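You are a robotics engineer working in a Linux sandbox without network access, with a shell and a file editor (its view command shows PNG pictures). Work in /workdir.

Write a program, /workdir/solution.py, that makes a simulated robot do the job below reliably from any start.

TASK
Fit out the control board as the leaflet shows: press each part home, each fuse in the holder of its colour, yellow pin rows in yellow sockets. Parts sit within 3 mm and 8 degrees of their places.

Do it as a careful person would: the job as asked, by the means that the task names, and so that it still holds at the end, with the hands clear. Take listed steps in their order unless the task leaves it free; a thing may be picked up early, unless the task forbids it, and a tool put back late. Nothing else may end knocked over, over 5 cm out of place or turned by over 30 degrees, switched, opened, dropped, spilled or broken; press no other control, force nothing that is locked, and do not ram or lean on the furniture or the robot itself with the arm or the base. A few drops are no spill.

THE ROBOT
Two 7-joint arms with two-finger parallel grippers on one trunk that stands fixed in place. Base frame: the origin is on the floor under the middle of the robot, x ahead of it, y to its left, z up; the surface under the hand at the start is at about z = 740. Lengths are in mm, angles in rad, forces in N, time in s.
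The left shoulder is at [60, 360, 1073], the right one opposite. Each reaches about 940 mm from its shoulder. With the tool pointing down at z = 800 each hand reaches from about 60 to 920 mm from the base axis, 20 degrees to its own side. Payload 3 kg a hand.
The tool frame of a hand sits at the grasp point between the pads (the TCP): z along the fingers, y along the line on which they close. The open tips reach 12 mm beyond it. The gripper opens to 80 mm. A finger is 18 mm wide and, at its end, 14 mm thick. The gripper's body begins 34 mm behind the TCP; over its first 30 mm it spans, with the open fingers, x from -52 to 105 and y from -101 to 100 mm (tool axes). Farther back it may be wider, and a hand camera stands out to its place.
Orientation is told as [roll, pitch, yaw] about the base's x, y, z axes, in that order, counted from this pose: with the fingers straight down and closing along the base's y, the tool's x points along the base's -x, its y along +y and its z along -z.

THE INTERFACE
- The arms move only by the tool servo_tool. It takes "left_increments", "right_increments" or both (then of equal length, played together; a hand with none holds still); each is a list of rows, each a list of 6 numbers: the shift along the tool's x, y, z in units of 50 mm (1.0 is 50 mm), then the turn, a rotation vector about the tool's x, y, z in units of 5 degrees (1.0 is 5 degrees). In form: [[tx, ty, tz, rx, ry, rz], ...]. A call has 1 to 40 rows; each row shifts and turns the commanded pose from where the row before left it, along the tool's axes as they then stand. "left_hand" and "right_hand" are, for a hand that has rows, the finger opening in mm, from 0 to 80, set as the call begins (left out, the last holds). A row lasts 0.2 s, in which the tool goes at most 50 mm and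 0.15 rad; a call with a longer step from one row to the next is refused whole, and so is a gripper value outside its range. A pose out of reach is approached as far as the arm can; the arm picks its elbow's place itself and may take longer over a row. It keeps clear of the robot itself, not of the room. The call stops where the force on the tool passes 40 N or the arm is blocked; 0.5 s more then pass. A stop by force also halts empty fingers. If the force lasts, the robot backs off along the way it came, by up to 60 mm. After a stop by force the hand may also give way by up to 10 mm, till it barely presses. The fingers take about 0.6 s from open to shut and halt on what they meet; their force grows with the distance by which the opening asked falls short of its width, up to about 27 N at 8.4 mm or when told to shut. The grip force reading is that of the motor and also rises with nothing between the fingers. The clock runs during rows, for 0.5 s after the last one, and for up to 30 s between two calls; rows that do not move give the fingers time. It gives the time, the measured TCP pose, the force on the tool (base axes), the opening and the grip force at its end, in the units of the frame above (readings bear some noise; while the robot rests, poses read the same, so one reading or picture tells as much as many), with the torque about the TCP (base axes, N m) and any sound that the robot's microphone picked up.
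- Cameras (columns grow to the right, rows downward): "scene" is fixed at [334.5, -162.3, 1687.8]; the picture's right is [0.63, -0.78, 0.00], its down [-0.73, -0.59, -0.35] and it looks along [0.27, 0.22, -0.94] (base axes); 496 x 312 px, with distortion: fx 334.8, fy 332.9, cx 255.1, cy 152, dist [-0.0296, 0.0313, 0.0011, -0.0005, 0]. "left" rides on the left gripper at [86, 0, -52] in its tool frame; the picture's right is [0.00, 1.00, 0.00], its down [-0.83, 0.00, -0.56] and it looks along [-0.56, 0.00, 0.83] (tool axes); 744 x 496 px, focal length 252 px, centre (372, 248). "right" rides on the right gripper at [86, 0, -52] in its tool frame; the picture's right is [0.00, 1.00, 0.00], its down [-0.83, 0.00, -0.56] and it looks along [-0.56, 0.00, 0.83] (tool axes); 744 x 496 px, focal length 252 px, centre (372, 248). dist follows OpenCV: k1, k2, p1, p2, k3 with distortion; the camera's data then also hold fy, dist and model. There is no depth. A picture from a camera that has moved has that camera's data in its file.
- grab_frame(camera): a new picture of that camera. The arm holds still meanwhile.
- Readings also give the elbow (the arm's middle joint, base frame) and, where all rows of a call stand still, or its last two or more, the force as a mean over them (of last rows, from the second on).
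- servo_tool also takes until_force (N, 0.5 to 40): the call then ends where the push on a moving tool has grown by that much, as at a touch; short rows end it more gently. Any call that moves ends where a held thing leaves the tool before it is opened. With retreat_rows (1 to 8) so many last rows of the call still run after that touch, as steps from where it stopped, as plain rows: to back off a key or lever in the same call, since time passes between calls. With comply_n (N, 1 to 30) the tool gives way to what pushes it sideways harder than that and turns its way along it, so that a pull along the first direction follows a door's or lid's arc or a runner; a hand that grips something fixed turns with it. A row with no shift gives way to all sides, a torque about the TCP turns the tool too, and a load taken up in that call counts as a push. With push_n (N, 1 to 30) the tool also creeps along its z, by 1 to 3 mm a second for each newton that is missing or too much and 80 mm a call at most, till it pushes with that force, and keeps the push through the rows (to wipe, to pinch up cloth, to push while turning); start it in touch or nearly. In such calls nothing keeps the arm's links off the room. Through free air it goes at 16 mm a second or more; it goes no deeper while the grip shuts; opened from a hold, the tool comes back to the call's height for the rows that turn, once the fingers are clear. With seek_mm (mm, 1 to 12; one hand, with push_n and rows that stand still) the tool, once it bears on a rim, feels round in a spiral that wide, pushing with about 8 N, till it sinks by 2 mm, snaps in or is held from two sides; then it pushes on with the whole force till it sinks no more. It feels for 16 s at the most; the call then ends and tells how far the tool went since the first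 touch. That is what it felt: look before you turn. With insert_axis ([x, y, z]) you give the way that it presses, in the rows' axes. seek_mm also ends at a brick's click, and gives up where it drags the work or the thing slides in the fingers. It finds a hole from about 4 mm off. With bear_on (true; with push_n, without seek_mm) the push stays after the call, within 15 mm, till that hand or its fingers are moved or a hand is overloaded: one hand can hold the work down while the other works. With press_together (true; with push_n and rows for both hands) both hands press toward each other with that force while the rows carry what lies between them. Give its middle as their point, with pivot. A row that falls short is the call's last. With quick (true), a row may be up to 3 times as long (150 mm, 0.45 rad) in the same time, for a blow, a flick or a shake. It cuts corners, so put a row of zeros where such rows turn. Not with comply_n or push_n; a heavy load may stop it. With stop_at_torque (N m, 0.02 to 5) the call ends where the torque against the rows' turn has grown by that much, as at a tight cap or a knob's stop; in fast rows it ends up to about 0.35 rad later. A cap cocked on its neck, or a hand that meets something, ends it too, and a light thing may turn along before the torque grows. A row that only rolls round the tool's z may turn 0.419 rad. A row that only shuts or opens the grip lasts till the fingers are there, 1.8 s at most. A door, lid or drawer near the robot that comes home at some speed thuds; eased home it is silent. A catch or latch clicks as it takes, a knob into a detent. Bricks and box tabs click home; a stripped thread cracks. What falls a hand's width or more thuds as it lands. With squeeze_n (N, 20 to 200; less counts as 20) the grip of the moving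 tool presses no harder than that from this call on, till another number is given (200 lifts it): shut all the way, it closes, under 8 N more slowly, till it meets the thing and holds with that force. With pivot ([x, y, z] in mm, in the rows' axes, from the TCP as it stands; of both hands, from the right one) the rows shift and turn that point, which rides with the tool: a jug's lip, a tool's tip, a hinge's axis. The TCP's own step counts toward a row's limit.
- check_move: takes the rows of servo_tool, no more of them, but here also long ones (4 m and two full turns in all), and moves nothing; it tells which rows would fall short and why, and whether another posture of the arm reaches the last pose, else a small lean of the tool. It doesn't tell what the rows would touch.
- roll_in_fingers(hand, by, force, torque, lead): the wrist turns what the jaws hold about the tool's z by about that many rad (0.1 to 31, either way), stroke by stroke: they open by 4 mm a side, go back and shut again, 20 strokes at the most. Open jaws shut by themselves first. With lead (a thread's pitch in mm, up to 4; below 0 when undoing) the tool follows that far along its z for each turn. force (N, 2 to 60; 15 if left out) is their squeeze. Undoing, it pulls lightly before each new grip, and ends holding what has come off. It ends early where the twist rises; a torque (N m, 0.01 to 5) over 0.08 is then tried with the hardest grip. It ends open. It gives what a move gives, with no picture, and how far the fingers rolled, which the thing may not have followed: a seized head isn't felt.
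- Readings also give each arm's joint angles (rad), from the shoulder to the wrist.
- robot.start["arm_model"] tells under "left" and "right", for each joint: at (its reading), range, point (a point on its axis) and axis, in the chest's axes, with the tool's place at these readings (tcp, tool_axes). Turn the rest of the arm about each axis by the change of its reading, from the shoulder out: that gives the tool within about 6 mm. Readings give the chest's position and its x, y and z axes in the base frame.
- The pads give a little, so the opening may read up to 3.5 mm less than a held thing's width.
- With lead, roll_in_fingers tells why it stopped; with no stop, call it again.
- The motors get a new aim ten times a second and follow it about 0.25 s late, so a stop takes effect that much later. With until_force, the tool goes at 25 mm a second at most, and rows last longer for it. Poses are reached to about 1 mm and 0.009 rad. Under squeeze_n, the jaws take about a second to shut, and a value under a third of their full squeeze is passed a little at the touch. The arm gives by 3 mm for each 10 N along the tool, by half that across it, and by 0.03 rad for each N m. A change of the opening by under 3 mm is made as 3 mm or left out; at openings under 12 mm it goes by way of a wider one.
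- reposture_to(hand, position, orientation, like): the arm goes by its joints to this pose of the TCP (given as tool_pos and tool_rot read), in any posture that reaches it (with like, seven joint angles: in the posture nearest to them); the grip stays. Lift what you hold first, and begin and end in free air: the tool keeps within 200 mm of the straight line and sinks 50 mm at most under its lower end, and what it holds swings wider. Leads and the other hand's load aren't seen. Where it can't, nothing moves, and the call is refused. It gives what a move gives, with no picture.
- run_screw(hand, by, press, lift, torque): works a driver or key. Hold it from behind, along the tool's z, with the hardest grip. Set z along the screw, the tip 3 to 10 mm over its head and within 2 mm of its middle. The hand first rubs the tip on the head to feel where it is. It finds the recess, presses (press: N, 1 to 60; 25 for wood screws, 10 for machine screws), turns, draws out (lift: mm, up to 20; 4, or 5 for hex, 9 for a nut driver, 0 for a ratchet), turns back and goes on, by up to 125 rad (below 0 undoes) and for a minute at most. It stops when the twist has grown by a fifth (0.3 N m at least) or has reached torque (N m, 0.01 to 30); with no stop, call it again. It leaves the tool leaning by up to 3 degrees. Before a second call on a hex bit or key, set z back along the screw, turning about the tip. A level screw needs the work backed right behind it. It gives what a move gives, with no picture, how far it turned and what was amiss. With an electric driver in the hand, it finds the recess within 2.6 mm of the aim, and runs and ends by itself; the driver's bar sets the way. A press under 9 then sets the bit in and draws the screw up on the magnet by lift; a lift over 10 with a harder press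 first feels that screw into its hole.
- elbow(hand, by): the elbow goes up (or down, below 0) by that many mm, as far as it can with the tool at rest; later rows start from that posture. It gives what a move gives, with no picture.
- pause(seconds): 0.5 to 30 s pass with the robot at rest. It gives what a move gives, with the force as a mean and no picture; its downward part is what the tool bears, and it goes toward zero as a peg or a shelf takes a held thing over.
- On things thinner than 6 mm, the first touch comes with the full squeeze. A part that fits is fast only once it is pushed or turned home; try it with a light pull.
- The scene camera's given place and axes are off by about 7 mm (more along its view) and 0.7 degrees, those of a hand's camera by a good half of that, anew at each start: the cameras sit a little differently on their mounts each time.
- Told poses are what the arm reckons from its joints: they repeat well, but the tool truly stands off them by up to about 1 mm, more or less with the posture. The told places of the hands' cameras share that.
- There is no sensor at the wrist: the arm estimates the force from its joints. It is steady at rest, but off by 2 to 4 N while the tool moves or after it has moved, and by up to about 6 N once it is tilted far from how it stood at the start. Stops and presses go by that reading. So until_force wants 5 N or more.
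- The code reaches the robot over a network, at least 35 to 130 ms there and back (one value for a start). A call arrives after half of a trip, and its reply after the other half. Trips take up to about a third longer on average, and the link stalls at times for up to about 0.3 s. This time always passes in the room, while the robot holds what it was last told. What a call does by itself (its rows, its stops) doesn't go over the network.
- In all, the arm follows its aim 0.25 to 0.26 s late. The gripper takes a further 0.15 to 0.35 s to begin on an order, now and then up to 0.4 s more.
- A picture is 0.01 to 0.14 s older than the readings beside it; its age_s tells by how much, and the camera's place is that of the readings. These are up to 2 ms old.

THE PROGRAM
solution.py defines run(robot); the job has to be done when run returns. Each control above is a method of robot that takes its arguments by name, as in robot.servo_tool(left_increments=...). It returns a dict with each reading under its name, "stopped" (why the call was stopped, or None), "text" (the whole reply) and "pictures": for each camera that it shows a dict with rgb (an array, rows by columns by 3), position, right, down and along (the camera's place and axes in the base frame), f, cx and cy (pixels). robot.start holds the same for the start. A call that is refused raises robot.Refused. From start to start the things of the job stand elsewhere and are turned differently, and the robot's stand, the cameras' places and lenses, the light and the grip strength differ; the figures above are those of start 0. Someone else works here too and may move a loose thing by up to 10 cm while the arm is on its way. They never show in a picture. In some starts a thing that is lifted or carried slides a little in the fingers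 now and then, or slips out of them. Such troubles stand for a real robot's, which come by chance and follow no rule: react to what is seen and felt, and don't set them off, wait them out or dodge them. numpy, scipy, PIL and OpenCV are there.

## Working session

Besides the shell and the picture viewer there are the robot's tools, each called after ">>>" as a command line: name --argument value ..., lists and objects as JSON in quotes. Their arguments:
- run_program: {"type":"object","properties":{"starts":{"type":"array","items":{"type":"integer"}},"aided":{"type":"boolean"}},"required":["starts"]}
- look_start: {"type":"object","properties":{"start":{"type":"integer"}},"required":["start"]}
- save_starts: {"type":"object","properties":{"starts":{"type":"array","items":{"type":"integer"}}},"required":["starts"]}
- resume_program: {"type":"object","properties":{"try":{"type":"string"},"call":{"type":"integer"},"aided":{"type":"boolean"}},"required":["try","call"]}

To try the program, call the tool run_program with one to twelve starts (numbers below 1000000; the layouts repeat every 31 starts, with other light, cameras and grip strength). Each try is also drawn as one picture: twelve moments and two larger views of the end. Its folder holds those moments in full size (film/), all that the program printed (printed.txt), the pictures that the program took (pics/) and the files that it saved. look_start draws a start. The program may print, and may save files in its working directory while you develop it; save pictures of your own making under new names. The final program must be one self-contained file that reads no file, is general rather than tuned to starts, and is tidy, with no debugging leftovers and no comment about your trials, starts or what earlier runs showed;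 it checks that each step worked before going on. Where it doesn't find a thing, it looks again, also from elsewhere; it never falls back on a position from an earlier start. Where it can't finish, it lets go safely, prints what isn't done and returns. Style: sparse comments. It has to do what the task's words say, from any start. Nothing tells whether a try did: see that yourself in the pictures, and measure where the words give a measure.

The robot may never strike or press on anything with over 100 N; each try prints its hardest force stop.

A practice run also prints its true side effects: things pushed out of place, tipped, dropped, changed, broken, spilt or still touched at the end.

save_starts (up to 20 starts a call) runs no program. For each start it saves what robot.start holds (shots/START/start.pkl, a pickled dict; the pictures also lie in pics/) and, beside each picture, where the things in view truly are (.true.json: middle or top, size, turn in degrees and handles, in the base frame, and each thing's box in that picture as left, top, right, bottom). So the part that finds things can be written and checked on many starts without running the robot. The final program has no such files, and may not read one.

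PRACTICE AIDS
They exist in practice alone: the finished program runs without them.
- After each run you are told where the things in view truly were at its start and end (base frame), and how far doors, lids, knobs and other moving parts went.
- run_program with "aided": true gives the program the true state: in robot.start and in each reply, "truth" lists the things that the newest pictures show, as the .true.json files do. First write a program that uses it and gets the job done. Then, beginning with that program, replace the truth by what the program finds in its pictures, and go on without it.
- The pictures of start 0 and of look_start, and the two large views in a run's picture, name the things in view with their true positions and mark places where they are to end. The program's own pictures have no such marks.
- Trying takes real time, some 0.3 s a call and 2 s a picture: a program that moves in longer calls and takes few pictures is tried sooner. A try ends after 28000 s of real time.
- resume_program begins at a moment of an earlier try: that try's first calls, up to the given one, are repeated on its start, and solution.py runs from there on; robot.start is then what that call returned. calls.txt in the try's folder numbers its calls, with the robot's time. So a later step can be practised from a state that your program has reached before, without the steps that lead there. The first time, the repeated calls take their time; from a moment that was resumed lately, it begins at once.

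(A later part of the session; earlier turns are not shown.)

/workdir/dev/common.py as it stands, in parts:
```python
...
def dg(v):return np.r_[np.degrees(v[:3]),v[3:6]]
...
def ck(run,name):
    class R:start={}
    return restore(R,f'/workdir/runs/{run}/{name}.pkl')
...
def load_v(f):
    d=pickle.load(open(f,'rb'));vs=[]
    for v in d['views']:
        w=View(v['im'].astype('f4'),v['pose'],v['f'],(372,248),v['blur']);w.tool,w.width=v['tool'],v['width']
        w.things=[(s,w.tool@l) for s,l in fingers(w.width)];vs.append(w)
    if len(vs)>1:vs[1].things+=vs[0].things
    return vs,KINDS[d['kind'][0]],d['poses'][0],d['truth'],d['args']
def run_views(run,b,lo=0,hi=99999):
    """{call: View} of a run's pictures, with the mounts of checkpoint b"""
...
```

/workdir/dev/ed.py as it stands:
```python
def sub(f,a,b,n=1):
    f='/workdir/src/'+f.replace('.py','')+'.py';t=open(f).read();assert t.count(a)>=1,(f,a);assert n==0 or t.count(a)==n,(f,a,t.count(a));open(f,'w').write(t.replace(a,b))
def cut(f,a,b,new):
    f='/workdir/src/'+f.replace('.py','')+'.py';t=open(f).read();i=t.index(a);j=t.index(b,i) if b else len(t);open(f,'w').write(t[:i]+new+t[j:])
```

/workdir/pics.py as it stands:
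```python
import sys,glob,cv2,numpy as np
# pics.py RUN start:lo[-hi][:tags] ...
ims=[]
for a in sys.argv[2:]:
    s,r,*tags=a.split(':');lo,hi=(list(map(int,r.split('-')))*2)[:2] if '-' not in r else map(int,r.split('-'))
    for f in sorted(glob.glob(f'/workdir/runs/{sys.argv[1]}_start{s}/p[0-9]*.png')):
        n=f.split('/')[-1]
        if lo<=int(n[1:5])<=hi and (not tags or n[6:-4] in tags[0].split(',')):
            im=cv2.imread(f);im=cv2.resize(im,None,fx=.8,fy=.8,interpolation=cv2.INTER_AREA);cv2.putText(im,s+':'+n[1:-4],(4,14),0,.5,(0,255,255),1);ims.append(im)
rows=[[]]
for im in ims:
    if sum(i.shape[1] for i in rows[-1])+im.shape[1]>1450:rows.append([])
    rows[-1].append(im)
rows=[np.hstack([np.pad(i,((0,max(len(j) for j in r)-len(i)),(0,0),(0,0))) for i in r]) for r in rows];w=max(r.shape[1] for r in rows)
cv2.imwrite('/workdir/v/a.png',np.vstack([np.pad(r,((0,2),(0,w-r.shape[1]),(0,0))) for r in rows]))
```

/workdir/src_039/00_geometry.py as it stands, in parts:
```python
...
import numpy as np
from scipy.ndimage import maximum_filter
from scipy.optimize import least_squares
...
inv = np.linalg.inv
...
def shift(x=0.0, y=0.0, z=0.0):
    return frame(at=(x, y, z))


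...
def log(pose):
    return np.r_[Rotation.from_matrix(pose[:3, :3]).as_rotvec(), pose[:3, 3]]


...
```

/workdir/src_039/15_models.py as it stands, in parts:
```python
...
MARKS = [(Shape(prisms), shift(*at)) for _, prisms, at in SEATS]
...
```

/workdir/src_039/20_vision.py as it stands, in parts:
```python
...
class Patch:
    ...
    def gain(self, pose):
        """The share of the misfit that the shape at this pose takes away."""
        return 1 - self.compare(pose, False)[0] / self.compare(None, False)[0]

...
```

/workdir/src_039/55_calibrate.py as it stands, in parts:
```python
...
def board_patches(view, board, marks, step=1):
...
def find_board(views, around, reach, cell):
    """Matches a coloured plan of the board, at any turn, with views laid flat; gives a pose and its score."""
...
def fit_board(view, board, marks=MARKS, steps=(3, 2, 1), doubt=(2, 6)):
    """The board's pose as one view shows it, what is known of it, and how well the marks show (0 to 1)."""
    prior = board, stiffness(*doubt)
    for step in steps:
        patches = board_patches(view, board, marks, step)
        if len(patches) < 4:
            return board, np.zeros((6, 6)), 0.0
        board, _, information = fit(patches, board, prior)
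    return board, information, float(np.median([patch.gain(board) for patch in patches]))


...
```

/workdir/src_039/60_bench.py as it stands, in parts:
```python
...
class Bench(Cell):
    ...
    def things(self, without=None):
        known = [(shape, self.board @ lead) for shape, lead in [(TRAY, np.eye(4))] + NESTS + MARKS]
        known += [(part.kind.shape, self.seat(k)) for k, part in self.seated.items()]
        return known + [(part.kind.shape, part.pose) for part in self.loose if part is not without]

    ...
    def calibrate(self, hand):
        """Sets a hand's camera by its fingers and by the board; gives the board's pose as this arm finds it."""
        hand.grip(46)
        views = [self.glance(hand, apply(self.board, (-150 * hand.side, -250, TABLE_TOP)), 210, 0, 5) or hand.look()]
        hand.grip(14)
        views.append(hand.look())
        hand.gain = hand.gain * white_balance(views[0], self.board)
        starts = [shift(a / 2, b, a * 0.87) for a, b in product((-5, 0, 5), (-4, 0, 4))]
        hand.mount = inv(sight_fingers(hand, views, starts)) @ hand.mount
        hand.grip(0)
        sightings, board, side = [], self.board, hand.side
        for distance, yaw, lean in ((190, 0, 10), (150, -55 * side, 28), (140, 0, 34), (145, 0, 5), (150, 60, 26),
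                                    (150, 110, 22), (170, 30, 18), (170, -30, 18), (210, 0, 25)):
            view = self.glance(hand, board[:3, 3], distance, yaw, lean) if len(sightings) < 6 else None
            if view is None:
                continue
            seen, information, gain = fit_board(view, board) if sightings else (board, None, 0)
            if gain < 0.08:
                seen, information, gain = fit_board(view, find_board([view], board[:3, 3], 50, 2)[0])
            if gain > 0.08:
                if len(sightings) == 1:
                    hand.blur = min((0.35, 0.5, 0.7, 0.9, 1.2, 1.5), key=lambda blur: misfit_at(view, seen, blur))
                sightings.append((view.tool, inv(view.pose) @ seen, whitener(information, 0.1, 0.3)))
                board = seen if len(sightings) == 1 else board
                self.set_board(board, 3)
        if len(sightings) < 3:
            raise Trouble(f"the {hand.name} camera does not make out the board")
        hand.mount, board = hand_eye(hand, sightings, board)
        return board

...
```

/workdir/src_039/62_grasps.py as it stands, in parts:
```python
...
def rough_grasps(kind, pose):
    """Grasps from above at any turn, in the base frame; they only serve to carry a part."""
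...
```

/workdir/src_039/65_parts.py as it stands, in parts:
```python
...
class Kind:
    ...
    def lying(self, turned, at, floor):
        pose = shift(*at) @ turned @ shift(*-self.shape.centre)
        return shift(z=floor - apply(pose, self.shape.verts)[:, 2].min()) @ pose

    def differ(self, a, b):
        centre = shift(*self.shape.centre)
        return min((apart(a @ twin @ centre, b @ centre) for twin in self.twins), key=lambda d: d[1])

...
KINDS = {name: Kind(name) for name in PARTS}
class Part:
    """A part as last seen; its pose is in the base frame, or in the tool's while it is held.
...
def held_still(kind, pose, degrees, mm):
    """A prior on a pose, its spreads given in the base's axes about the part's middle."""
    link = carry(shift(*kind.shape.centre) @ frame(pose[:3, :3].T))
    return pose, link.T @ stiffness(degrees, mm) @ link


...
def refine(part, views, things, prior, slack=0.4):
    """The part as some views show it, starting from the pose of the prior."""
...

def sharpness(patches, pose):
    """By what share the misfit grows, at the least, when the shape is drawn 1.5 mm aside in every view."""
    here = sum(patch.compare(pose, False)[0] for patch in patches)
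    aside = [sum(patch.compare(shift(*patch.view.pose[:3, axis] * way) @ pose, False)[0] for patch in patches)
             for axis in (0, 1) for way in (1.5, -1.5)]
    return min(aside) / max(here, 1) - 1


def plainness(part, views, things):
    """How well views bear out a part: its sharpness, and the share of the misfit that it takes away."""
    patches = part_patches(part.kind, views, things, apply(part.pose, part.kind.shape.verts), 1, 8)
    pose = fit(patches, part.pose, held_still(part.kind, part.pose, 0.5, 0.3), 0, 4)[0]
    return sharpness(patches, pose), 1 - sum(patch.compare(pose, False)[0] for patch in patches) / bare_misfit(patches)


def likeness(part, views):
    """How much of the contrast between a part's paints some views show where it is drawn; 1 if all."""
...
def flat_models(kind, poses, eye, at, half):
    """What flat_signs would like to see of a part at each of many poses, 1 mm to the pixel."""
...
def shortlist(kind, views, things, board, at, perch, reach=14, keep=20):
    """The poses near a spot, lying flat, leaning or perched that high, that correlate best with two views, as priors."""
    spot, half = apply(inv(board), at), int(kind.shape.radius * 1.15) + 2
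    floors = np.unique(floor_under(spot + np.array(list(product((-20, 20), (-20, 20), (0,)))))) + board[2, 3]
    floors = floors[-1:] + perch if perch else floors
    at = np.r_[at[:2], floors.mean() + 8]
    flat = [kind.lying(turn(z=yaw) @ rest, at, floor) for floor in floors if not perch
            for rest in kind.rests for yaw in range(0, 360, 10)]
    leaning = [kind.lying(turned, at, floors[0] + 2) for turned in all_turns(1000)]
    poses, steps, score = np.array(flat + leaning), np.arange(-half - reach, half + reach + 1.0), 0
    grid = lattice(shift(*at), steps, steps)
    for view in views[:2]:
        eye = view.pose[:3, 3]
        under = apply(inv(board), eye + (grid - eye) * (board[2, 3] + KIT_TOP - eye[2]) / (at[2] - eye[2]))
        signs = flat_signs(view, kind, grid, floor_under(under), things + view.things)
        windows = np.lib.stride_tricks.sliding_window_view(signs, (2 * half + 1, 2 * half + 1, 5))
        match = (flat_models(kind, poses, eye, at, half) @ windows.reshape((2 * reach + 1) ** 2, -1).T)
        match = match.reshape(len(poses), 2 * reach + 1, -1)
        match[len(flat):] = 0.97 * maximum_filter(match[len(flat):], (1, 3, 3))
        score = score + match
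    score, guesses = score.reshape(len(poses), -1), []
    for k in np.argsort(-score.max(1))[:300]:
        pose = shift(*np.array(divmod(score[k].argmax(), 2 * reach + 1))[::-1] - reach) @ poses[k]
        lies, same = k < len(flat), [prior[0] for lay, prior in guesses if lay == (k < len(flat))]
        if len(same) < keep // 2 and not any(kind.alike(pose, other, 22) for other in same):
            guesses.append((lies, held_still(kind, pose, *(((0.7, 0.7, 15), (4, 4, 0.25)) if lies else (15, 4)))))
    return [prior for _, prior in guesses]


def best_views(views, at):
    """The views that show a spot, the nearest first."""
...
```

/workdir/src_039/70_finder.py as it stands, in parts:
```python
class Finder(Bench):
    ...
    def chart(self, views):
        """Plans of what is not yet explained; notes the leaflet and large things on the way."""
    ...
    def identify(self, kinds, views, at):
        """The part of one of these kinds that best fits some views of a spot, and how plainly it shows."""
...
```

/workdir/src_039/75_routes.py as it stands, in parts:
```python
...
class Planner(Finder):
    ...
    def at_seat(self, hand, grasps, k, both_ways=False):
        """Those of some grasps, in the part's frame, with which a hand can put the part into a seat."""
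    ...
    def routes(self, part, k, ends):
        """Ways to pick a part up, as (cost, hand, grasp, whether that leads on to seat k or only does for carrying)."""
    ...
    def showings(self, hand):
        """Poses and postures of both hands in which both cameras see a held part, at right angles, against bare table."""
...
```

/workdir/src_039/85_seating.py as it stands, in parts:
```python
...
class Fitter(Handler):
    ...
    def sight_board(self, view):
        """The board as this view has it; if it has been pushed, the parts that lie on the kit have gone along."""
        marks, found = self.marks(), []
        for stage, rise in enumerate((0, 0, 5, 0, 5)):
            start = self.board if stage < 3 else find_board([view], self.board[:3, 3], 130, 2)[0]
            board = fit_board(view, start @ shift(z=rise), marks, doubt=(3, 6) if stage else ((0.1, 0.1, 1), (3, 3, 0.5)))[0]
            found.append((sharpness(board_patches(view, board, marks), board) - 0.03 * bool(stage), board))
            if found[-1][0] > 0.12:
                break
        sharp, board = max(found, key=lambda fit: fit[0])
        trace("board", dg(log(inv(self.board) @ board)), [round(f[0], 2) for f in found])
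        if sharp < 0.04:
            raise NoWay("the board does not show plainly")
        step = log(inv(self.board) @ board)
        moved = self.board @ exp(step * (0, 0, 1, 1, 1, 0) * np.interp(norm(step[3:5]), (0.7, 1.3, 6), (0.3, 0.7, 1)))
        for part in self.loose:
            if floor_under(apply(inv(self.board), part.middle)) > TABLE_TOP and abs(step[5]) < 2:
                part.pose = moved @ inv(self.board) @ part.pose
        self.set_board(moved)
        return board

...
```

```bash
cd /workdir; export OMP_NUM_THREADS=1; cat src/20_vision.py | sed -n 1,300p
```

```text
# ---------------------------------------------------------------- fitting shapes to pictures

GREY, WOOD = unit((1, 1, 1)), unit((196, 160, 108))
WARM = unit(WOOD - GREY * (WOOD @ GREY))


def paint_priors():
    colours = np.array(list(PAINT.values()), float)
    springs = []
    for colour in colours:
        along = unit(colour)
        pale = np.ones(3) - along * along.sum()
        spring = 0.04 * np.eye(3) + 1.2 * (np.eye(3) - np.outer(along, along))
        if norm(pale) > 0.2:
            spring -= 0.85 * np.outer(unit(pale), unit(pale))
        else:
            spring -= 0.8 * np.outer(WARM, WARM)
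        springs.append(spring)
    return colours, np.array(springs)


COLOURS, SPRINGS = paint_priors()
GLOSS = np.array([1 if paint in ("grey", "steel", "screen", "wood", "board") else 0.6 for paint in PAINTS], np.float32)


def blurred(image, sigma):
    return cv2.GaussianBlur(image, (0, 0), sigma, borderType=cv2.BORDER_REPLICATE)


def chroma(image):
    red, green, blue = np.moveaxis(image / (image.sum(-1, keepdims=True) + 40), -1, 0)
    return np.dstack([red - green, (red + green) / 2 - blue]).astype(np.float32)


def strangeness(image, wooden=0.5):
    """How far each pixel's colour is from that of the grey table (wooden 0), the kit board (1) or either."""
    light, warmth = image @ GREY, image @ WARM
    limit = light * (WOOD @ WARM) / (WOOD @ GREY)
    excess = warmth - np.clip(warmth, np.where(wooden > 0.99, 0.5, -0.25) * limit, np.where(wooden < 0.01, 0.5, 1.9) * limit)
    off = np.maximum(abs(image @ np.cross(GREY, WARM)) - 0.03 * light, 0)
    return np.hypot(excess, off).astype(np.float32)


def lattice(pose, xs, ys):
    x, y = np.meshgrid(xs, ys)
    return apply(pose, np.stack([x, y, 0 * x], -1))


class View:
    """A picture with the pose of its camera; things that stand in it are listed as (shape, pose)."""

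    def __init__(self, image, pose, focal, centre, blur=1.0, things=()):
        self.image, self.pose, self.focal, self.centre = image, pose, focal, np.array(centre, float)
        self.blur, self.things = blur, list(things)

    def project(self, points):
        p = apply(inv(self.pose), points)
        return p[..., :2] / np.maximum(p[..., 2:], 1.0) * self.focal + self.centre

    def sees(self, point, border=15):
        u, v = self.project(point)
        return border < u < self.image.shape[1] - border and border < v < BODY_ROW - border

    def sample(self, points, image=None):
        """What the picture, or a map of the same size, shows at a grid of points; NaN where it shows nothing."""
        uv = self.project(points).astype(np.float32) - 0.5
        image = (self.image if image is None else image)[:BODY_ROW]
        return cv2.remap(image, uv[..., 0], uv[..., 1], cv2.INTER_LINEAR, borderValue=(np.nan,) * 3)

    def covered(self, things, border):
        mask = np.zeros(self.image.shape[:2], np.uint8)
        for shape, pose in things:
            points = apply(pose, shape.verts)
            if apply(inv(self.pose), points)[:, 2].min() > 5:
                for k in np.unique(shape.owner):
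                    corners = np.concatenate([shape.faces[f] for f in np.flatnonzero(shape.owner == k)])
                    cv2.fillConvexPoly(mask, cv2.convexHull(self.project(points[corners]).astype(np.int32)), 1)
        return cv2.dilate(mask, np.ones((2 * border + 1,) * 2)) > 0

    def ground(self, plane):
        """For each pixel, where its ray meets the x-y plane of a frame."""
        camera = inv(plane) @ self.pose
        rows, cols = np.indices(self.image.shape[:2], np.float32)
        rays = np.dstack([(np.dstack([cols, rows]) + 0.5 - self.centre) / self.focal, np.ones_like(rows)]) @ camera[:3, :3].T
        return camera[:2, 3] - rays[..., :2] * camera[2, 3] / np.minimum(rays[..., 2:], -1e-3)


BODY_ROW = 440  # below this row a hand camera sees its own gripper
ECHO = 16  # neighbouring pixels err alike, so about this many count as one


class Patch:
    """A window of a view, in which a shape is drawn and compared with what the camera saw."""

    def __init__(self, view, shape, points, border=8, step=1, fine=3, things=None, plain=0.0, strict=0.05, lead=None):
        uv = view.project(points)
        low = np.maximum(np.floor(uv.min(0)) - border, 0).astype(int)
        high = np.minimum(np.ceil(uv.max(0)) + border, (view.image.shape[1], BODY_ROW)).astype(int)
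        self.w, self.h = w, h = np.maximum(high - low, 0) // step
        self.empty = min(w, h) < 6
        if self.empty:
            return
        self.view, self.shape, self.step, self.fine, self.strict = view, shape, step, fine, strict
        crop = view.image[low[1]:low[1] + h * step, low[0]:low[0] + w * step]
        self.image = blurred(cv2.resize(crop, (w, h), interpolation=cv2.INTER_AREA), 0.6)
        self.blur = np.hypot(view.blur / step, 0.6)
        self.focal = view.focal * fine / step
        self.centre = (view.centre - low) * fine / step - 0.5
        self.cell = (np.arange(h * fine)[:, None] // fine * w + np.arange(w * fine) // fine).astype(np.int32)
        self.to_camera, self.lead = inv(view.pose), np.eye(4) if lead is None else lead
        self.scale = 9 + 0.09 * float(np.median(self.image.mean(2)))
        self.backdrop = np.zeros(self.cell.shape, np.int32)
        self.depth = np.zeros(self.cell.shape, np.float32)
        tints = [-1]
        for k, (thing, pose) in enumerate(view.things if things is None else things):
            middle = apply(self.to_camera @ pose, thing.centre)
            slant = np.hypot(1, middle[:2] / max(middle[2], 1))
            span = thing.radius * slant * view.focal / max(middle[2] - thing.radius, 1)
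            if (abs(view.project(apply(pose, thing.centre)) - (low + high) / 2) > (high - low) / 2 + span).any():
                continue
            labels, planes = self.draw(thing, self.to_camera @ pose)
            rows, cols = np.nonzero(labels)
            face = labels[rows, cols].astype(int) - 1
            near = self.nearness(planes[face], rows, cols)
            keep = near > self.depth[rows, cols]
            rows, cols = rows[keep], cols[keep]
            self.depth[rows, cols] = near[keep]
            self.backdrop[rows, cols] = face[keep] + len(tints)
            tints += list(thing.tints + 6 * len(PAINTS) * (k + 1))
        self.first = len(tints)
        self.hidden = bool(self.depth.any())
        kinds, self.group = np.unique(np.r_[tints, shape.tints], return_inverse=True)
        self.paint = kinds // 6 % len(PAINTS)
        self.gloss = GLOSS[self.paint] if step < 3 else np.maximum(GLOSS[self.paint] * 2 - 1.2, 0)
        self.floor = (self.paint == PAINTS.index("wood")) | (kinds < 0)
        self.gloss[self.floor] = 1
        wood = (self.floor & (kinds > 0))[self.group[self.backdrop]].astype(np.float32)
        wooden = cv2.blur(cv2.resize(wood, (w, h), interpolation=cv2.INTER_AREA), (1 + 6 // step | 1,) * 2)
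        self.strange = plain * np.minimum(strangeness(self.image, wooden), 3 * self.scale) ** 2

    def draw(self, shape, pose):
        rot, at = pose[:3, :3], pose[:3, 3]
        p = shape.verts @ rot.T + at
        uv = p[:, :2] / np.maximum(p[:, 2:], 5.0) * self.focal + self.centre
        uv = np.round(uv * 16).astype(np.int32)
        labels = np.zeros(self.cell.shape, np.uint16)
        if p[:, 2].min() > 5:
            for k in shape.order(-at @ rot):
                cv2.fillConvexPoly(labels, uv[shape.faces[k]], int(k) + 1, cv2.LINE_8, 4)
        normals = shape.normals @ rot.T
        reach = shape.offsets + normals @ at
        return labels, normals / np.where(abs(reach) < 1e-3, 1e-3, reach)[:, None]

    def nearness(self, planes, rows, cols):
        x, y = (cols - self.centre[0]) / self.focal, (rows - self.centre[1]) / self.focal
        return planes[:, 0] * x + planes[:, 1] * y + planes[:, 2]

    def colours(self, cover, groups, wanted, weight):
        """Colours of the face groups: those that explain the picture best while keeping near their paint."""
        n = len(groups)
        springs = SPRINGS[self.paint[groups]] * (self.strict * cover.sum(0) * ~self.floor[groups] + 1)[:, None, None]
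        paints = COLOURS[self.paint[groups]]
        pull = np.einsum("kij,kj->ki", springs, paints)
        weighted = cover.T * weight
        system = np.zeros((3 * n + 1, 3 * n + 1))
        system[:-1, :-1] = np.kron(weighted @ cover, np.eye(3))
        index = np.arange(3 * n).reshape(n, 3)
        system[index[:, :, None], index[:, None, :]] += springs
        system[:-1, -1] = system[-1, :-1] = -pull.ravel()
        system[-1, -1] = (pull * paints).sum() + 1e-3
        answer = np.linalg.solve(system, np.r_[(weighted @ wanted).ravel(), 0])
        colours = answer[:-1].reshape(n, 3)
        off = colours - answer[-1] * paints
        return colours.astype(np.float32), np.einsum("ki,kij,kj->", off, springs, off)

    def colour_misfit(self, pose, weight):
        """The misfit, with more weight on hues that are not those of the paints."""
        cost = self.compare(pose, False)[0]
        cover, paints, ground = self.painted
        return cost + weight * ((chroma((cover @ paints + ground).reshape(self.image.shape)) - chroma(self.image)) ** 2).sum()

    def gain(self, pose):
        """The share of the misfit that the shape at this pose takes away."""
        return 1 - self.compare(pose, False)[0] / self.compare(None, False)[0]

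    def compare(self, pose, slope=True):
        """The misfit at this pose and, with slope, its normal equations for a step in the shape's axes."""
        w, h, fine = self.w, self.h, self.fine
        seen = shift(z=-1000) if pose is None else self.to_camera @ pose @ self.lead
        labels, planes = self.draw(self.shape, seen)
        if self.hidden:
            rows, cols = np.nonzero((labels > 0) & (self.depth > 0))
            behind = self.nearness(planes[labels[rows, cols] - 1], rows, cols) < self.depth[rows, cols]
            labels[rows[behind], cols[behind]] = 0
        tags = self.group[np.where(labels > 0, labels + (self.first - 1), self.backdrop)]
        groups = np.flatnonzero(np.bincount(np.r_[0, tags.ravel()]))
        self.area = np.count_nonzero(labels) / fine ** 2
        slope = slope and self.area >= 3
        index = np.zeros(len(self.paint), np.int32)
        index[groups] = np.arange(len(groups))
        tags, n = index[tags], len(groups)
        cover = np.bincount((self.cell * n + tags).ravel(), minlength=w * h * n).astype(np.float32)
        cover = blurred(cover.reshape(h, w, n) / fine ** 2, self.blur).reshape(h, w, n)
        bare = cover[..., :1]
        clear = np.clip(cv2.erode(bare, np.ones((3, 3))) * 10 - 9, 0, 1)
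        sure = (clear / (1 + self.strange / 40) + 1e-7).astype(np.float32)[..., None]
        stack = np.concatenate([self.image * sure, sure], 2)
        wide = cv2.resize(blurred(cv2.resize(stack, None, fx=0.25, fy=0.25, interpolation=cv2.INTER_AREA), 2), (w, h))
        stack = blurred(stack, 2.0) + 0.02 * wide
        ground = (stack[..., :3] / stack[..., 3:]).reshape(-1, 3)
        uncovered = cover.reshape(-1, n) @ self.floor[groups]
        cover, bare = cover.reshape(-1, n)[:, 1:], bare.reshape(-1, 1)
        wanted = self.image.reshape(-1, 3) - bare * ground
        weight = np.ones(w * h, np.float32)
        inside = np.clip(cover.max(1, initial=0, keepdims=True) * 10 - 9, 0, 1)
        gloss = cover @ self.gloss[groups[1:], None] / (blurred(inside.reshape(h, w), 2).reshape(-1, 1) + 0.1)
        for _ in range(2):
            colours, strain = self.colours(cover, groups[1:], wanted, weight)
            drawn = cover @ colours
            miss, tint = wanted - drawn, drawn - drawn.mean(1, keepdims=True)
            shade = gloss * blurred((miss * inside).reshape(h, w, 3), 2).reshape(-1, 3)
            tint *= (shade * tint).sum(1, keepdims=True) / ((tint * tint).sum(1, keepdims=True) + 150)
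            miss -= 0.8 * (shade.mean(1, keepdims=True) + tint) + 0.2 * shade
            size = (miss * miss).sum(1) / (3 * self.scale ** 2)
            weight = 1 / np.sqrt(1 + size)
        self.miss, paints = miss, COLOURS[self.paint[groups[1:]]]
        paints = np.where(self.floor[groups[1:], None], colours, paints * abs(colours.sum(1) / paints.sum(1))[:, None])
        self.painted = cover, paints, bare * ground
        cost = (2 / weight - 2).sum() + (strain + uncovered @ self.strange.ravel()) / (3 * self.scale ** 2)
        if not slope:
            return cost, np.zeros((6, 6)), np.zeros(6)

        # Each step between two drawn samples is a bit of edge that moves with the nearer surface.
        palette = np.r_[np.zeros((1, 3), np.float32), colours]
        span = 1 / np.maximum(apply(seen, self.shape.centre)[2] + np.array([1, -1]) * self.shape.radius, 5)
        cells, values = [], []
        for axis, (dr, dc) in enumerate(((0, 1), (1, 0))):
            rows, cols = np.nonzero(tags[dr:, dc:] != tags[:h * fine - dr, :w * fine - dc])
            near, moves, shades = [], [], []
            for r, c in ((rows, cols), (rows + dr, cols + dc)):
                face = labels[r, c].astype(int)
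                own = np.clip(self.nearness(planes[face - 1], r, c), *span)
                near.append(np.where(face > 0, own, self.depth[r, c]))
                moves.append(face > 0)
                shades.append(np.where(tags[r, c, None] > 0, palette[tags[r, c]], ground[self.cell[r, c]]))
            keep = np.where(near[0] > near[1], moves[0], moves[1])
            rows, cols, close = rows[keep], cols[keep], np.maximum(*near)[keep, None]
            ray = np.c_[(cols - self.centre[0]) / self.focal, (rows - self.centre[1]) / self.focal, np.ones(len(rows))]
            push = (np.eye(3)[axis] - ray[:, axis, None] * np.eye(3)[2]) * close * self.focal @ seen[:3, :3]
            lever = (ray / close - seen[:3, 3]) @ seen[:3, :3]
            flow = np.c_[np.cross(lever, push), push]
            values.append(((shades[0] - shades[1])[keep, :, None] * flow[:, None]).reshape(-1, 18))
            cells.append(self.cell[rows, cols])
        spots = (np.concatenate(cells)[:, None] * 18 + np.arange(18)).ravel()
        change = np.bincount(spots, np.concatenate(values).ravel(), w * h * 18).astype(np.float32)
        change = blurred(change.reshape(h, w, 18) / fine ** 2, self.blur).reshape(-1, 6)
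        weighted = change.T * (np.repeat(weight, 3) / (3 * self.scale ** 2))
        link = carry(self.lead)
        return cost, link.T @ (weighted @ change) @ link, link.T @ (weighted @ miss.ravel())


def fit(patches, pose, prior, slack=0.0, rounds=12):
    """Moves a pose till the patches match. prior is (pose, information); each view may be off by slack mm.

    Returns the pose, its misfit and the information that the pictures gave on it."""
    patches = [p for p in patches if not p.empty]
    centre, spring = prior[0], prior[1] * ECHO
    views = list(dict.fromkeys(p.view for p in patches))
    n = 6 + 3 * len(views)
    give = ECHO * max(slack, 1e-3) ** -2
    offsets, best, gain = np.zeros((len(views), 3)), None, 1.0
    for _ in range(rounds + 1):
        system, pull = np.diag(np.r_[np.zeros(6), np.full(n - 6, give)]), np.r_[np.zeros(6), -give * offsets.ravel()]
        away = log(inv(pose) @ centre)
        cost = away @ spring @ away + give * (offsets ** 2).sum()
        for patch in patches:
            k = views.index(patch.view)
            misfit, square, slope = patch.compare(pose @ shift(*offsets[k]))
            link = np.eye(6, n)
            link[3:, 6 + 3 * k:9 + 3 * k] = np.eye(3)
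            system += link.T @ square @ link
            pull += link.T @ slope
            cost += misfit
        if best is None or cost < best[1]:
            known = system[:6, :6] - system[:6, 6:] @ np.linalg.solve(system[6:, 6:], system[6:, :6])
            system[:6, :6] += spring
            pull[:6] += spring @ away
            step = np.linalg.solve(system + 0.002 * np.diag(np.diag(system)), pull)
            best, gain = (pose, cost, known, offsets), min(gain * 1.5, 2.0)
            if max(abs(step[:3]).max() * 15, abs(step[3:]).max()) < 0.01:
                break
        else:
            gain /= 3
            if gain < 0.15:
                break
        pose = best[0] @ exp(gain * step[:6])
        offsets = best[3] + gain * step[6:].reshape(-1, 3)
    return best[:3]
```

```bash
cd /workdir; export OMP_NUM_THREADS=1; cat > /tmp/t.py <<'EOF'
exec(open('/workdir/dev/common.py').read())
b=ck('035_start0','ck68');print([(h.blur,h.gain) for h in b.hands])
V=run_views('039_start0',b);ims=[]
for n,v in V.items():
    if n<14:continue
    r=[]
    for blur in (0.8,v.blur):
        v.blur=blur;s,i,g=fit_board(v,b.board);r.append(round(g,3))
    print(n,r,dg(log(inv(b.board)@s)),round(sharpness(board_patches(v,s,MARKS),s),2))
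    if n in(17,47,50):ims.append(v.image[100:400,150:600,::-1].clip(0,255).astype('u1'))
cv2.imwrite('/workdir/v/a.png',np.hstack(ims))
EOF
python3 /tmp/t.py
```

```text
[(0.35, array([0.95, 1.  , 1.06])), (0.9, array([0.94, 1.  , 1.07]))]
16 [0.367, 0.407] [0.09 0.07 0.39 0.13 0.07 0.68] 0.59
19 [0.202, 0.235] [-0.05  0.23  0.57 -0.18  0.62  0.42] 0.86
22 [0.162, 0.167] [ 0.17  0.09  0.55 -0.02  0.37  0.89] 0.65
25 [0.38, 0.369] [0.24 0.04 0.47 0.36 0.36 0.49] 0.64
28 [0.108, 0.124] [ 0.22 -0.17  0.5   0.11  0.29  1.01] 0.34
31 [0.165, 0.208] [ 0.24 -0.07  0.42  0.09  0.2   0.74] 0.45
37 [0.0, 0.0] [-0.  0. -0.  0.  0.  0.] -1.0
40 [0.0, 0.0] [-0.  0. -0.  0.  0.  0.] -1.0
44 [0.221, 0.219] [ 0.13  0.14 -0.51 -0.16 -0.3  -0.83] 0.59
47 [0.0, 0.007] [ 0.13 -0.47 -0.5   0.31  0.02 -0.42] 0.42
50 [-0.012, -0.011] [ 0.12  0.15 -0.46 -0.2  -0.11 -0.68] 0.67
53 [0.071, 0.064] [ 0.01  0.05 -0.58 -0.3  -0.11 -0.85] 0.76
56 [-0.01, 0.0] [ 0.18 -0.48 -0.54  0.37  0.05 -0.37] 0.39
59 [0.0, -0.033] [ 0.66 -0.84 -0.5   0.44  0.59 -0.22] 0.33
62 [-0.05, -0.052] [ 0.17 -0.36 -0.48  0.08 -0.23 -0.65] 0.35
65 [0.06, 0.066] [-0.03  0.37 -0.44 -0.39 -0.2  -0.85] 0.6
68 [0.201, 0.198] [ 0.22 -0.   -0.52 -0.05 -0.37 -0.56] 0.46
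```

View /workdir/v/a.png

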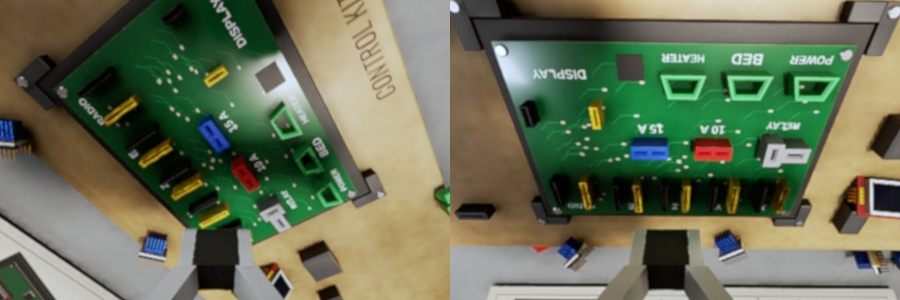

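```bash
cd /workdir; export OMP_NUM_THREADS=1; cat > /tmp/e.py <<'EOF'
exec(open('/workdir/dev/ed.py').read())
t=open('/workdir/src/65_parts.py').read();i=t.index('def sharpness');j=t.index('def plainness');s=t[i:j]
sub('65_parts',s,'')
open('/workdir/src/20_vision.py','a').write('\n\n'+s.rstrip()+'\n')
sub('55_calibrate','and how well the marks show (0 to 1)','and the sharpness of the fit')
sub('55_calibrate','float(np.median([patch.gain(board) for patch in patches]))','sharpness(patches, board)')
cut('60_bench','            seen, information, gain = fit_board','                if len(sightings) == 1:','''            seen, information, sharp = fit_board(view, board) if sightings else (board, None, 0)
            if sharp < 0.15:
                seen, information, sharp = fit_board(view, find_board([view], board[:3, 3], 50, 2)[0])
            if sharp > 0.15:
''')
sub('85_seating','''            board = fit_board(view, start @ shift(z=rise), marks, doubt=(3, 6) if stage else ((0.1, 0.1, 1), (3, 3, 0.5)))[0]
            found.append((sharpness(board_patches(view, board, marks), board) - 0.03 * bool(stage), board))
''','''            board, _, sharp = fit_board(view, start @ shift(z=rise), marks, doubt=(3, 6) if stage else ((0.1, 0.1, 1), (3, 3, 0.5)))
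            found.append((sharp - 0.03 * bool(stage), board))
''')
EOF
python3 /tmp/e.py; cat > /tmp/t.py <<'EOF'
exec(open('/workdir/dev/common.py').read())
import resource,tracemalloc
rss=lambda:resource.getrusage(0).ru_maxrss//1024
print('start',rss())
b=ck('039_start11','ck59');V=run_views('039_start11',b,60,185);print(len(V),rss())
tracemalloc.start()
def pk(tag):print(tag,[x>>20 for x in tracemalloc.get_traced_memory()],rss());tracemalloc.reset_peak()
views=list(V.values());b.chart(views);pk('chart')
at=np.array([619,192,760.]);best=best_views(views,at);t0=time.time()
shortlist(KINDS['display'],best,b.things(),b.board,at,0);pk('shortlist');print(time.time()-t0)
p,s=b.identify([KINDS['display']],best,at);pk('identify')
for k in KINDS.values():k.grasps;pk(k.name)
ends={h:b.at_seat(h,p.kind.grasps,8,True) for h in b.hands};pk('ends')
b.loose=[p];b.routes(p,8,ends);pk('routes')
rough_grasps(p.kind,p.pose);pk('rough')
b.showings(b.hands[0]);pk('show')
ends={h:b.at_seat(h,KINDS['red fuse'].grasps,5,True) for h in b.hands};pk('ends')
q=Part(KINDS['red fuse'],KINDS['red fuse'].lying(KINDS['red fuse'].rests[0],(480,0,0),740));b.loose=[q];b.routes(q,5,ends);pk('routes')
EOF
python3 /tmp/t.py; cat src/30_boxes.py
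```

```text
start 99
34 254
chart [0, 70] 327
shortlist [0, 465] 719
2.8913097381591797
identify [0, 465] 744
driver [2, 10] 744
radio [4, 10] 744
red fuse [6, 18] 744
blue fuse [8, 20] 744
relay [11, 36] 744
display [13, 22] 744
plug [16, 28] 744
ends [16, 110] 744
routes [16, 89] 744
rough [16, 58] 744
show [16, 124] 744
ends [17, 140] 744
routes [17, 135] 744


# ---------------------------------------------------------------- keeping clear

class Boxes:
    """Boxes with rounded edges; poses may have a leading axis for many placements of the same set."""

    def __init__(self, poses, sizes):
        self.poses, self.sizes = np.asarray(poses, float), np.asarray(sizes, float)

    @staticmethod
    def spanning(*spans):
        """Each span is x0, x1, y0, y1, z0, z1 and perhaps a radius that is added all round."""
        spans = np.array([(*span, 0)[:7] for span in spans], float)
        low, high = spans[:, 0:6:2], spans[:, 1:6:2]
        return Boxes([shift(*middle) for middle in (low + high) / 2], np.c_[abs(high - low) / 2, spans[:, 6]])

    @staticmethod
    def around(shape):
        """The solids of a shape; rows of pins and fins count as one."""
        rows = {}
        for low, high in zip(shape.low, shape.high):
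            if high[2] > low[2]:
                rows.setdefault((low[0], high[0], low[2], high[2]), []).extend((low[1], high[1]))
        return Boxes.spanning(*((x0, x1, min(ys), max(ys), z0, z1) for (x0, x1, z0, z1), ys in rows.items()))

    @staticmethod
    def joined(sets):
        lead = np.broadcast_shapes(*(s.poses.shape[:-3] for s in sets))
        poses = [np.broadcast_to(s.poses, lead + s.poses.shape[-3:]) for s in sets]
        sizes = [np.broadcast_to(s.sizes, lead + s.sizes.shape[-2:]) for s in sets]
        return Boxes(np.concatenate(poses, -3), np.concatenate(sizes, -2))

    def __add__(self, other):
        return Boxes.joined([self, other])

    def __getitem__(self, index):
        return Boxes(self.poses[index], self.sizes[index] if self.sizes.ndim > 2 else self.sizes)

    def at(self, pose):
        return Boxes(np.asarray(pose)[..., None, :, :] @ self.poses, self.sizes)

    def grown(self, margin):
        return Boxes(self.poses, self.sizes + (0, 0, 0, margin))

    def gap(self, other, cap=30.0):
        """For each placement, no more than the true distance between the two sets, and at most cap."""
        both = self + other
        k = self.poses.shape[-3]
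        poses, sizes = both.poses.reshape(-1, *both.poses.shape[-3:]), both.sizes.reshape(-1, *both.sizes.shape[-2:])
        reach = norm(sizes[..., :3], axis=-1) + sizes[..., 3]
        middles = poses[..., :3, 3].astype(np.float32)
        spread = norm(middles[:, :k, None] - middles[:, None, k:], axis=-1)
        n, i, j = np.nonzero(spread - reach[:, :k, None] - reach[:, None, k:] < cap)
        a, b, ha, hb = poses[n, i], poses[n, j + k], sizes[n, i], sizes[n, j + k]
        line = b[:, :3, 3] - a[:, :3, 3]
        t, s = np.einsum("nij,ni->nj", a[:, :3, :3], line), np.einsum("nij,ni->nj", b[:, :3, :3], line)
        rough = np.maximum(norm(np.maximum(abs(t) - ha[:, :3], 0), axis=1) - norm(hb[:, :3], axis=1),
                           norm(np.maximum(abs(s) - hb[:, :3], 0), axis=1) - norm(ha[:, :3], axis=1))
        rims = ha[:, 3] + hb[:, 3]
        near = rough - rims < cap
        n, a, b, ha, hb, t, s, rough, rims = (v[near] for v in (n, a, b, ha[:, :3], hb[:, :3], t, s, rough, rims))
        rot = a[:, :3, :3].transpose(0, 2, 1) @ b[:, :3, :3]
        size, p, q = abs(rot), [1, 2, 0], [2, 0, 1]
        faces = np.c_[abs(t) - ha - (size * hb[:, None]).sum(2), abs(s) - hb - (size * ha[..., None]).sum(1)]
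        edges = (abs(t[:, q, None] * rot[:, p] - t[:, p, None] * rot[:, q]) - ha[:, p, None] * size[:, q]
                 - ha[:, q, None] * size[:, p] - hb[:, None, p] * size[..., q] - hb[:, None, q] * size[..., p])
        length = np.sqrt(np.maximum(1 - rot * rot, 0))
        edges = np.where(length > 0.01, edges / np.maximum(length, 0.01), -1e9).reshape(-1, 9)
        out = np.full(len(poses), float(cap))
        np.minimum.at(out, n, np.c_[faces, edges, np.where(rough > 0, rough, -1e9)].max(1) - rims)
        return out.reshape(both.poses.shape[:-3])


PALM = Boxes.spanning((-16, 16, -97, 97, -110, -38, 4), (-52, -17, -17, 17, -83, -44), (17, 112, -16, 16, -90, -47),
                      (-4, 4, -4, 4, -245, -150, 47))


PAD_HALF, PAD_ROOT, PAD_TIP = 9.0, -5.0, 12.5
STANDOFF = 32.0


def finger_boxes(narrow, wide=None, swept=False):
    """The room that the fingers take at any opening from narrow to wide; swept adds the pads' way in."""
    inner = np.asarray(narrow, float)[..., None] / 2
    outer = inner if wide is None else np.asarray(wide, float)[..., None] / 2
    half, y0, y1, z0, z1 = np.array([(PAD_HALF, 0, 14.5, -34 if swept else PAD_ROOT, PAD_TIP), (9.5, 7, 20.5, -13, -5),
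                                     (10.5, 9, 26.5, -34, -13)] * 2).T
    y0, y1 = np.broadcast_arrays(y0 + inner, y1 + outer)
    poses, sizes = np.tile(np.eye(4), y0.shape + (1, 1)), np.zeros(y0.shape + (4,))
    poses[..., 1, 3], poses[..., 2, 3] = (y0 + y1) / 2 * np.repeat([1, -1], 3), (z0 + z1) / 2
    sizes[..., 0], sizes[..., 1], sizes[..., 2] = half, (y1 - y0) / 2, (z1 - z0) / 2
    return Boxes(poses, sizes)
```

```bash
cd /workdir; export OMP_NUM_THREADS=1; cat > /tmp/e.py <<'EOF'
exec(open('/workdir/dev/ed.py').read())
sub('65_parts','''        windows = np.lib.stride_tricks.sliding_window_view(signs, (2 * half + 1, 2 * half + 1, 5))
        match = (flat_models(kind, poses, eye, at, half) @ windows.reshape((2 * reach + 1) ** 2, -1).T)
''','''        windows = sliding_window_view(signs, (2 * half + 1, 2 * half + 1, 5)).reshape((2 * reach + 1) ** 2, -1)
        match = np.concatenate([flat_models(kind, some, eye, at, half) @ windows.T for some in np.array_split(poses, 12)])
''')
sub('00_geometry','from scipy.ndimage','from numpy.lib.stride_tricks import sliding_window_view\nfrom scipy.ndimage')
EOF
python3 /tmp/e.py; python3 /tmp/t.py | head -6;  for s in 3 4 6 17 5 7 10 12 13 14; do echo "--- start $s"; grep -B3 -E 'TROUBLE.*not to be had' runs/039_start$s/trace.txt | grep -E 'hover|down|grip|TROUBLE' | cut -c1-130 | head -20; done
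```

```text
start 99
34 253
chart [0, 70] 327
shortlist [0, 105] 370
2.727769613265991
identify [0, 105] 371
--- start 3
339 hover [-0.41 -0.89 -0.16] 1.29 True | true [1.6 0.1 0.2] -0.9
341 down [ 0.25 -0.03 -0.02  0.2   0.23 -0.35] 0.0 [ 0.9 -0.3  0.3]
342 grip 0.0 19.8 20.4 False
344 TROUBLE the driver is not to be had at [854. 273. 748.]
--- start 4
218 hover [-0.72  0.24 -0.13] 0.16 False | true [-0.2  1.1 -0.4] -2.1
218 TROUBLE the driver is not to be had at [788. 168. 761.]
232 hover [-0.31  0.06  0.01] 0.23 False | true [ 0.4 -0.3  0. ] -0.5
232 TROUBLE the driver is not to be had at [788. -39. 761.]
381 hover [-0.14 -0.   -0.25] 0.13 False | true [-0.   1.  -0.1] -1.9
381 TROUBLE the driver is not to be had at [787. 169. 761.]
395 hover [-0.06  0.5  -0.04] -0.08 False | true [ 0.3 -0.1  0.1] -0.5
395 TROUBLE the driver is not to be had at [787. -39. 761.]
495 hover [-0.9   0.52 -0.01] 0.1 False | true [ 0.1  0.4 -0.3] -1.5
495 TROUBLE the driver is not to be had at [789. 168. 761.]
--- start 6
556 hover [ 1.18 -0.76  0.02] -0.27 False | true [-0.4 -1.3  0.8] 0.3
556 TROUBLE the radio is not to be had at [ 812. -100.  746.]
--- start 17
367 hover [ 0.06 -0.09 -0.17] -0.14 False | true [0.5 0.2 0.2] 0.3
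367 TROUBLE the driver is not to be had at [ 722. -175.  761.]
756 hover [ 1.14  0.67 -0.1 ] 0.24 False | true [0.4 0.2 0.9] -0.2
756 TROUBLE the relay is not to be had at [ 617. -264.  762.]
--- start 5
271 hover [-0.39 -0.71 -0.01] 0.03 False | true [-0.  -0.1 -0.6] -3.6
271 TROUBLE the driver is not to be had at [654. 274. 761.]
--- start 7
342 hover [-0.02  0.05 -0.11] 0.08 False | true [ 0.6  0.1 -0.4] -2.0
342 TROUBLE the driver is not to be had at [790. 288. 762.]
1082 hover [ 0.62  0.55 -0.27] -0.28 False | true [ 0.7 -0.3 -0.2] -0.3
1082 TROUBLE the relay is not to be had at [ 762. -238.  752.]
1528 hover [ 1.77 -0.95  0.05] 1.82 True | true [ 0.6 -0.6 -0.2] 2.8
1531 down [ 0.16  0.34  0.06 -0.2  -0.   -7.65] 2.5 [-2.   0.3  0.2]
1531 grip 20.0 14.78 0.0 False
1533 TROUBLE the plug is not to be had at [608. -80. 760.]
--- start 10
435 hover [-0.43  0.22  0.09] -0.32 False | true [1.1 1.5 0.3] -1.4
435 TROUBLE the driver is not to be had at [663. 259. 762.]
--- start 12
337 hover [ 0.35 -0.21 -0.08] 0.15 False | true [-0.7 -0.4 -0.9] -2.4
337 TROUBLE the driver is not to be had at [783. 168. 761.]
--- start 13
578 hover [0.68 0.1  0.28] 1.15 True | true [-0.8  0.2 -0.5] -1.5
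581 down [ 0.05 -0.24  0.22 -0.17  0.65 -9.17] 0.0 [-2.4  2.3  3.1]
581 grip 35.5 25.41 0.9 False
583 TROUBLE the radio is not to be had at [742. 226. 746.]
597 hover [0.15 0.33 0.16] 1.34 True | true [ 0.7 -0.2 -0.4] -1.8
600 down [ 0.05 -0.3   0.19 -1.69 -0.1  -4.02] 0.0 [-3.8  2.2  5.7]
600 grip 35.4 25.41 0.5 False
602 TROUBLE the radio is not to be had at [743. 226. 748.]
1512 hover [ 0.38 -0.26  0.  ] 0.28 False | true [ 0.2  0.6 -0.3] -3.0
1512 TROUBLE the red fuse is not to be had at [727.  -0. 742.]
1668 hover [ 0.37 -0.08  0.06] 1.8 True | true [ 0.2 -0.5 -0.3] -2.4
1671 down [  0.1    0.07  -0.28  -0.08  -0.04 -13.2 ] 2.5 [-0.8 -1.3  1.5]
1671 grip 28.8 18.47 0.1 False
1673 TROUBLE the red fuse is not to be had at [468.  43. 742.]
1686 hover [ 0.21  0.36 -0.  ] 2.17 True | true [ 0.3 -0.6 -0.1] -3.5
1689 down [  0.01   0.06   0.14   0.24   0.1  -13.04] 2.5 [-1.9  0.7  0.9]
1689 grip 28.5 18.47 0.2 False
1691 TROUBLE the red fuse is not to be had at [468.  43. 742.]
1705 hover [ 0.05 -0.87  0.  ] 2.07 True | true [-0.1  0.4  1. ] 4.9
1708 down [  0.02  -0.02  -0.14   0.51  -0.45 -10.29] 2.5 [-1.5  0.9  0.1]
--- start 14
420 hover [-0.31  0.33  0.03] 0.25 False | true [ 0.5 -0.1 -0.1] -0.0
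420 TROUBLE the driver is not to be had at [679. 192. 761.]
```

```bash
cd /workdir; export OMP_NUM_THREADS=1; python3 pics.py 039 4:218 4:395 6:556 17:367 17:756 7:1082 10:435 3:339 7:1528 13:578 13:1668 13:1686; cat > /tmp/t.py <<'EOF'
exec(open('/workdir/dev/common.py').read())
def one(f):
    vs,kind,pose,truth,args=load_v(f);p=Part(kind,pose);v=vs[0];out=[]
    for d in ((0,0),(12,0),(0,-12),(-30,0),(0,35)):
        q=p.at(shift(*d)@pose)
        if d!=(0,0):q=refine(q,[v],[],held_still(kind,q.pose,(1,1,4),(2.5,2.5,.3)),0)
        s,g=plainness(q,[v],[]);out.append((s,g,likeness(q,[v]),kind.differ(q.pose,shift(*d)@pose)[0]))
    return f[14:],kind.name,args[1],out
fs=sorted(glob.glob('/workdir/runs/039_start*/v*_hover.pkl'))
with Pool(2) as p:R=p.map(one,fs)
pickle.dump(R,open('/tmp/hov.pkl','wb'))
for f,k,sc,o in R:
    if sc<.45:print(f,k,round(sc,2),np.round(o[0][:3],2))
A=np.array([r[3] for r in R]);K=np.array([r[1] for r in R])
for k in KINDS:
    a=A[K==k];print(k,len(a),'present s,g,l min',np.percentile(a[:,0,:3],0,0).round(2),'p10',np.percentile(a[:,0,:3],10,0).round(2));c=a[:,1:].reshape(-1,4);c=c[c[:,3]<4]
    print('    absent',len(c),'max',c[:,:3].max(0).round(2),'p90',np.percentile(c[:,:3],90,0).round(2))
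EOF
timeout 560 python3 /tmp/t.py
```

```text
039_start10/v0435_hover.pkl driver -0.32 [-0.14  0.19  0.18]
039_start10/v0455_hover.pkl driver -0.04 [-0.02  0.31  0.63]
039_start12/v0337_hover.pkl driver 0.15 [-0.01  0.23 -0.09]
039_start12/v0413_hover.pkl driver 0.17 [ 0.06  0.26 -0.08]
039_start13/v0203_hover.pkl driver 0.36 [0.12 0.34 0.47]
039_start13/v0515_hover.pkl driver 0.4 [0.2  0.37 1.06]
039_start13/v1512_hover.pkl red fuse 0.28 [0.19 0.73 0.78]
039_start14/v0232_hover.pkl driver 0.41 [0.15 0.31 0.14]
039_start14/v0420_hover.pkl driver 0.25 [0.08 0.42 0.58]
039_start14/v0433_hover.pkl driver 0.42 [0.13 0.31 0.22]
039_start17/v0367_hover.pkl driver -0.14 [0.06 0.18 0.59]
039_start17/v0756_hover.pkl relay 0.24 [0.24 0.12 1.39]
039_start4/v0218_hover.pkl driver 0.16 [-0.03  0.21  0.01]
039_start4/v0232_hover.pkl driver 0.23 [0.02 0.12 0.64]
039_start4/v0245_hover.pkl driver 0.41 [0.3  0.44 0.52]
039_start4/v0381_hover.pkl driver 0.13 [-0.02  0.18  0.02]
039_start4/v0395_hover.pkl driver -0.08 [0.01 0.04 0.67]
039_start4/v0495_hover.pkl driver 0.1 [0.11 0.24 0.07]
039_start4/v0579_hover.pkl driver 0.14 [-0.03  0.21  0.05]
039_start4/v0645_hover.pkl radio 0.39 [0.25 0.14 0.66]
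039_start4/v0983_hover.pkl blue fuse 0.38 [ 0.21 -0.7   0.11]
039_start5/v0214_hover.pkl driver 0.37 [0.08 0.21 0.72]
039_start5/v0271_hover.pkl driver 0.03 [-0.2   0.31  0.02]
039_start6/v0556_hover.pkl radio -0.27 [-0.07 -0.21  0.26]
039_start6/v0569_hover.pkl radio 0.36 [0.28 0.09 0.43]
039_start7/v0342_hover.pkl driver 0.08 [0.17 0.23 0.1 ]
039_start7/v0355_hover.pkl driver 0.3 [-0.05  0.31  0.63]
039_start7/v1082_hover.pkl relay -0.28 [-0.05 -0.23  1.16]
driver 68 present s,g,l min [-0.2   0.04 -0.09] p10 [-0.01  0.21  0.09]
    absent 242 max [0.09 0.34 0.53] p90 [0.   0.09 0.21]
radio 15 present s,g,l min [-0.07 -0.21  0.26] p10 [0.2  0.11 0.48]
    absent 50 max [0.2  0.33 0.53] p90 [0.   0.18 0.34]
red fuse 27 present s,g,l min [0.09 0.55 0.7 ] p10 [0.26 0.62 0.8 ]
    absent 59 max [0.19 0.49 0.65] p90 [-0.    0.19  0.35]
blue fuse 17 present s,g,l min [ 0.18 -0.7   0.11] p10 [0.25 0.18 0.33]
    absent 44 max [0.04 0.23 0.44] p90 [-0.01  0.1   0.23]
relay 13 present s,g,l min [-0.05 -0.23  0.93] p10 [0.2  0.13 1.  ]
    absent 47 max [0.25 0.32 1.21] p90 [-0.    0.14  0.73]
display 14 present s,g,l min [0.26 0.29 0.45] p10 [0.34 0.42 0.54]
    absent 46 max [0.12 0.43 0.8 ] p90 [0.01 0.17 0.28]
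plug 31 present s,g,l min [-0.06 -0.07  0.42] p10 [0.18 0.57 0.84]
    absent 89 max [0.06 0.49 0.75] p90 [-0.    0.18  0.4 ]
```

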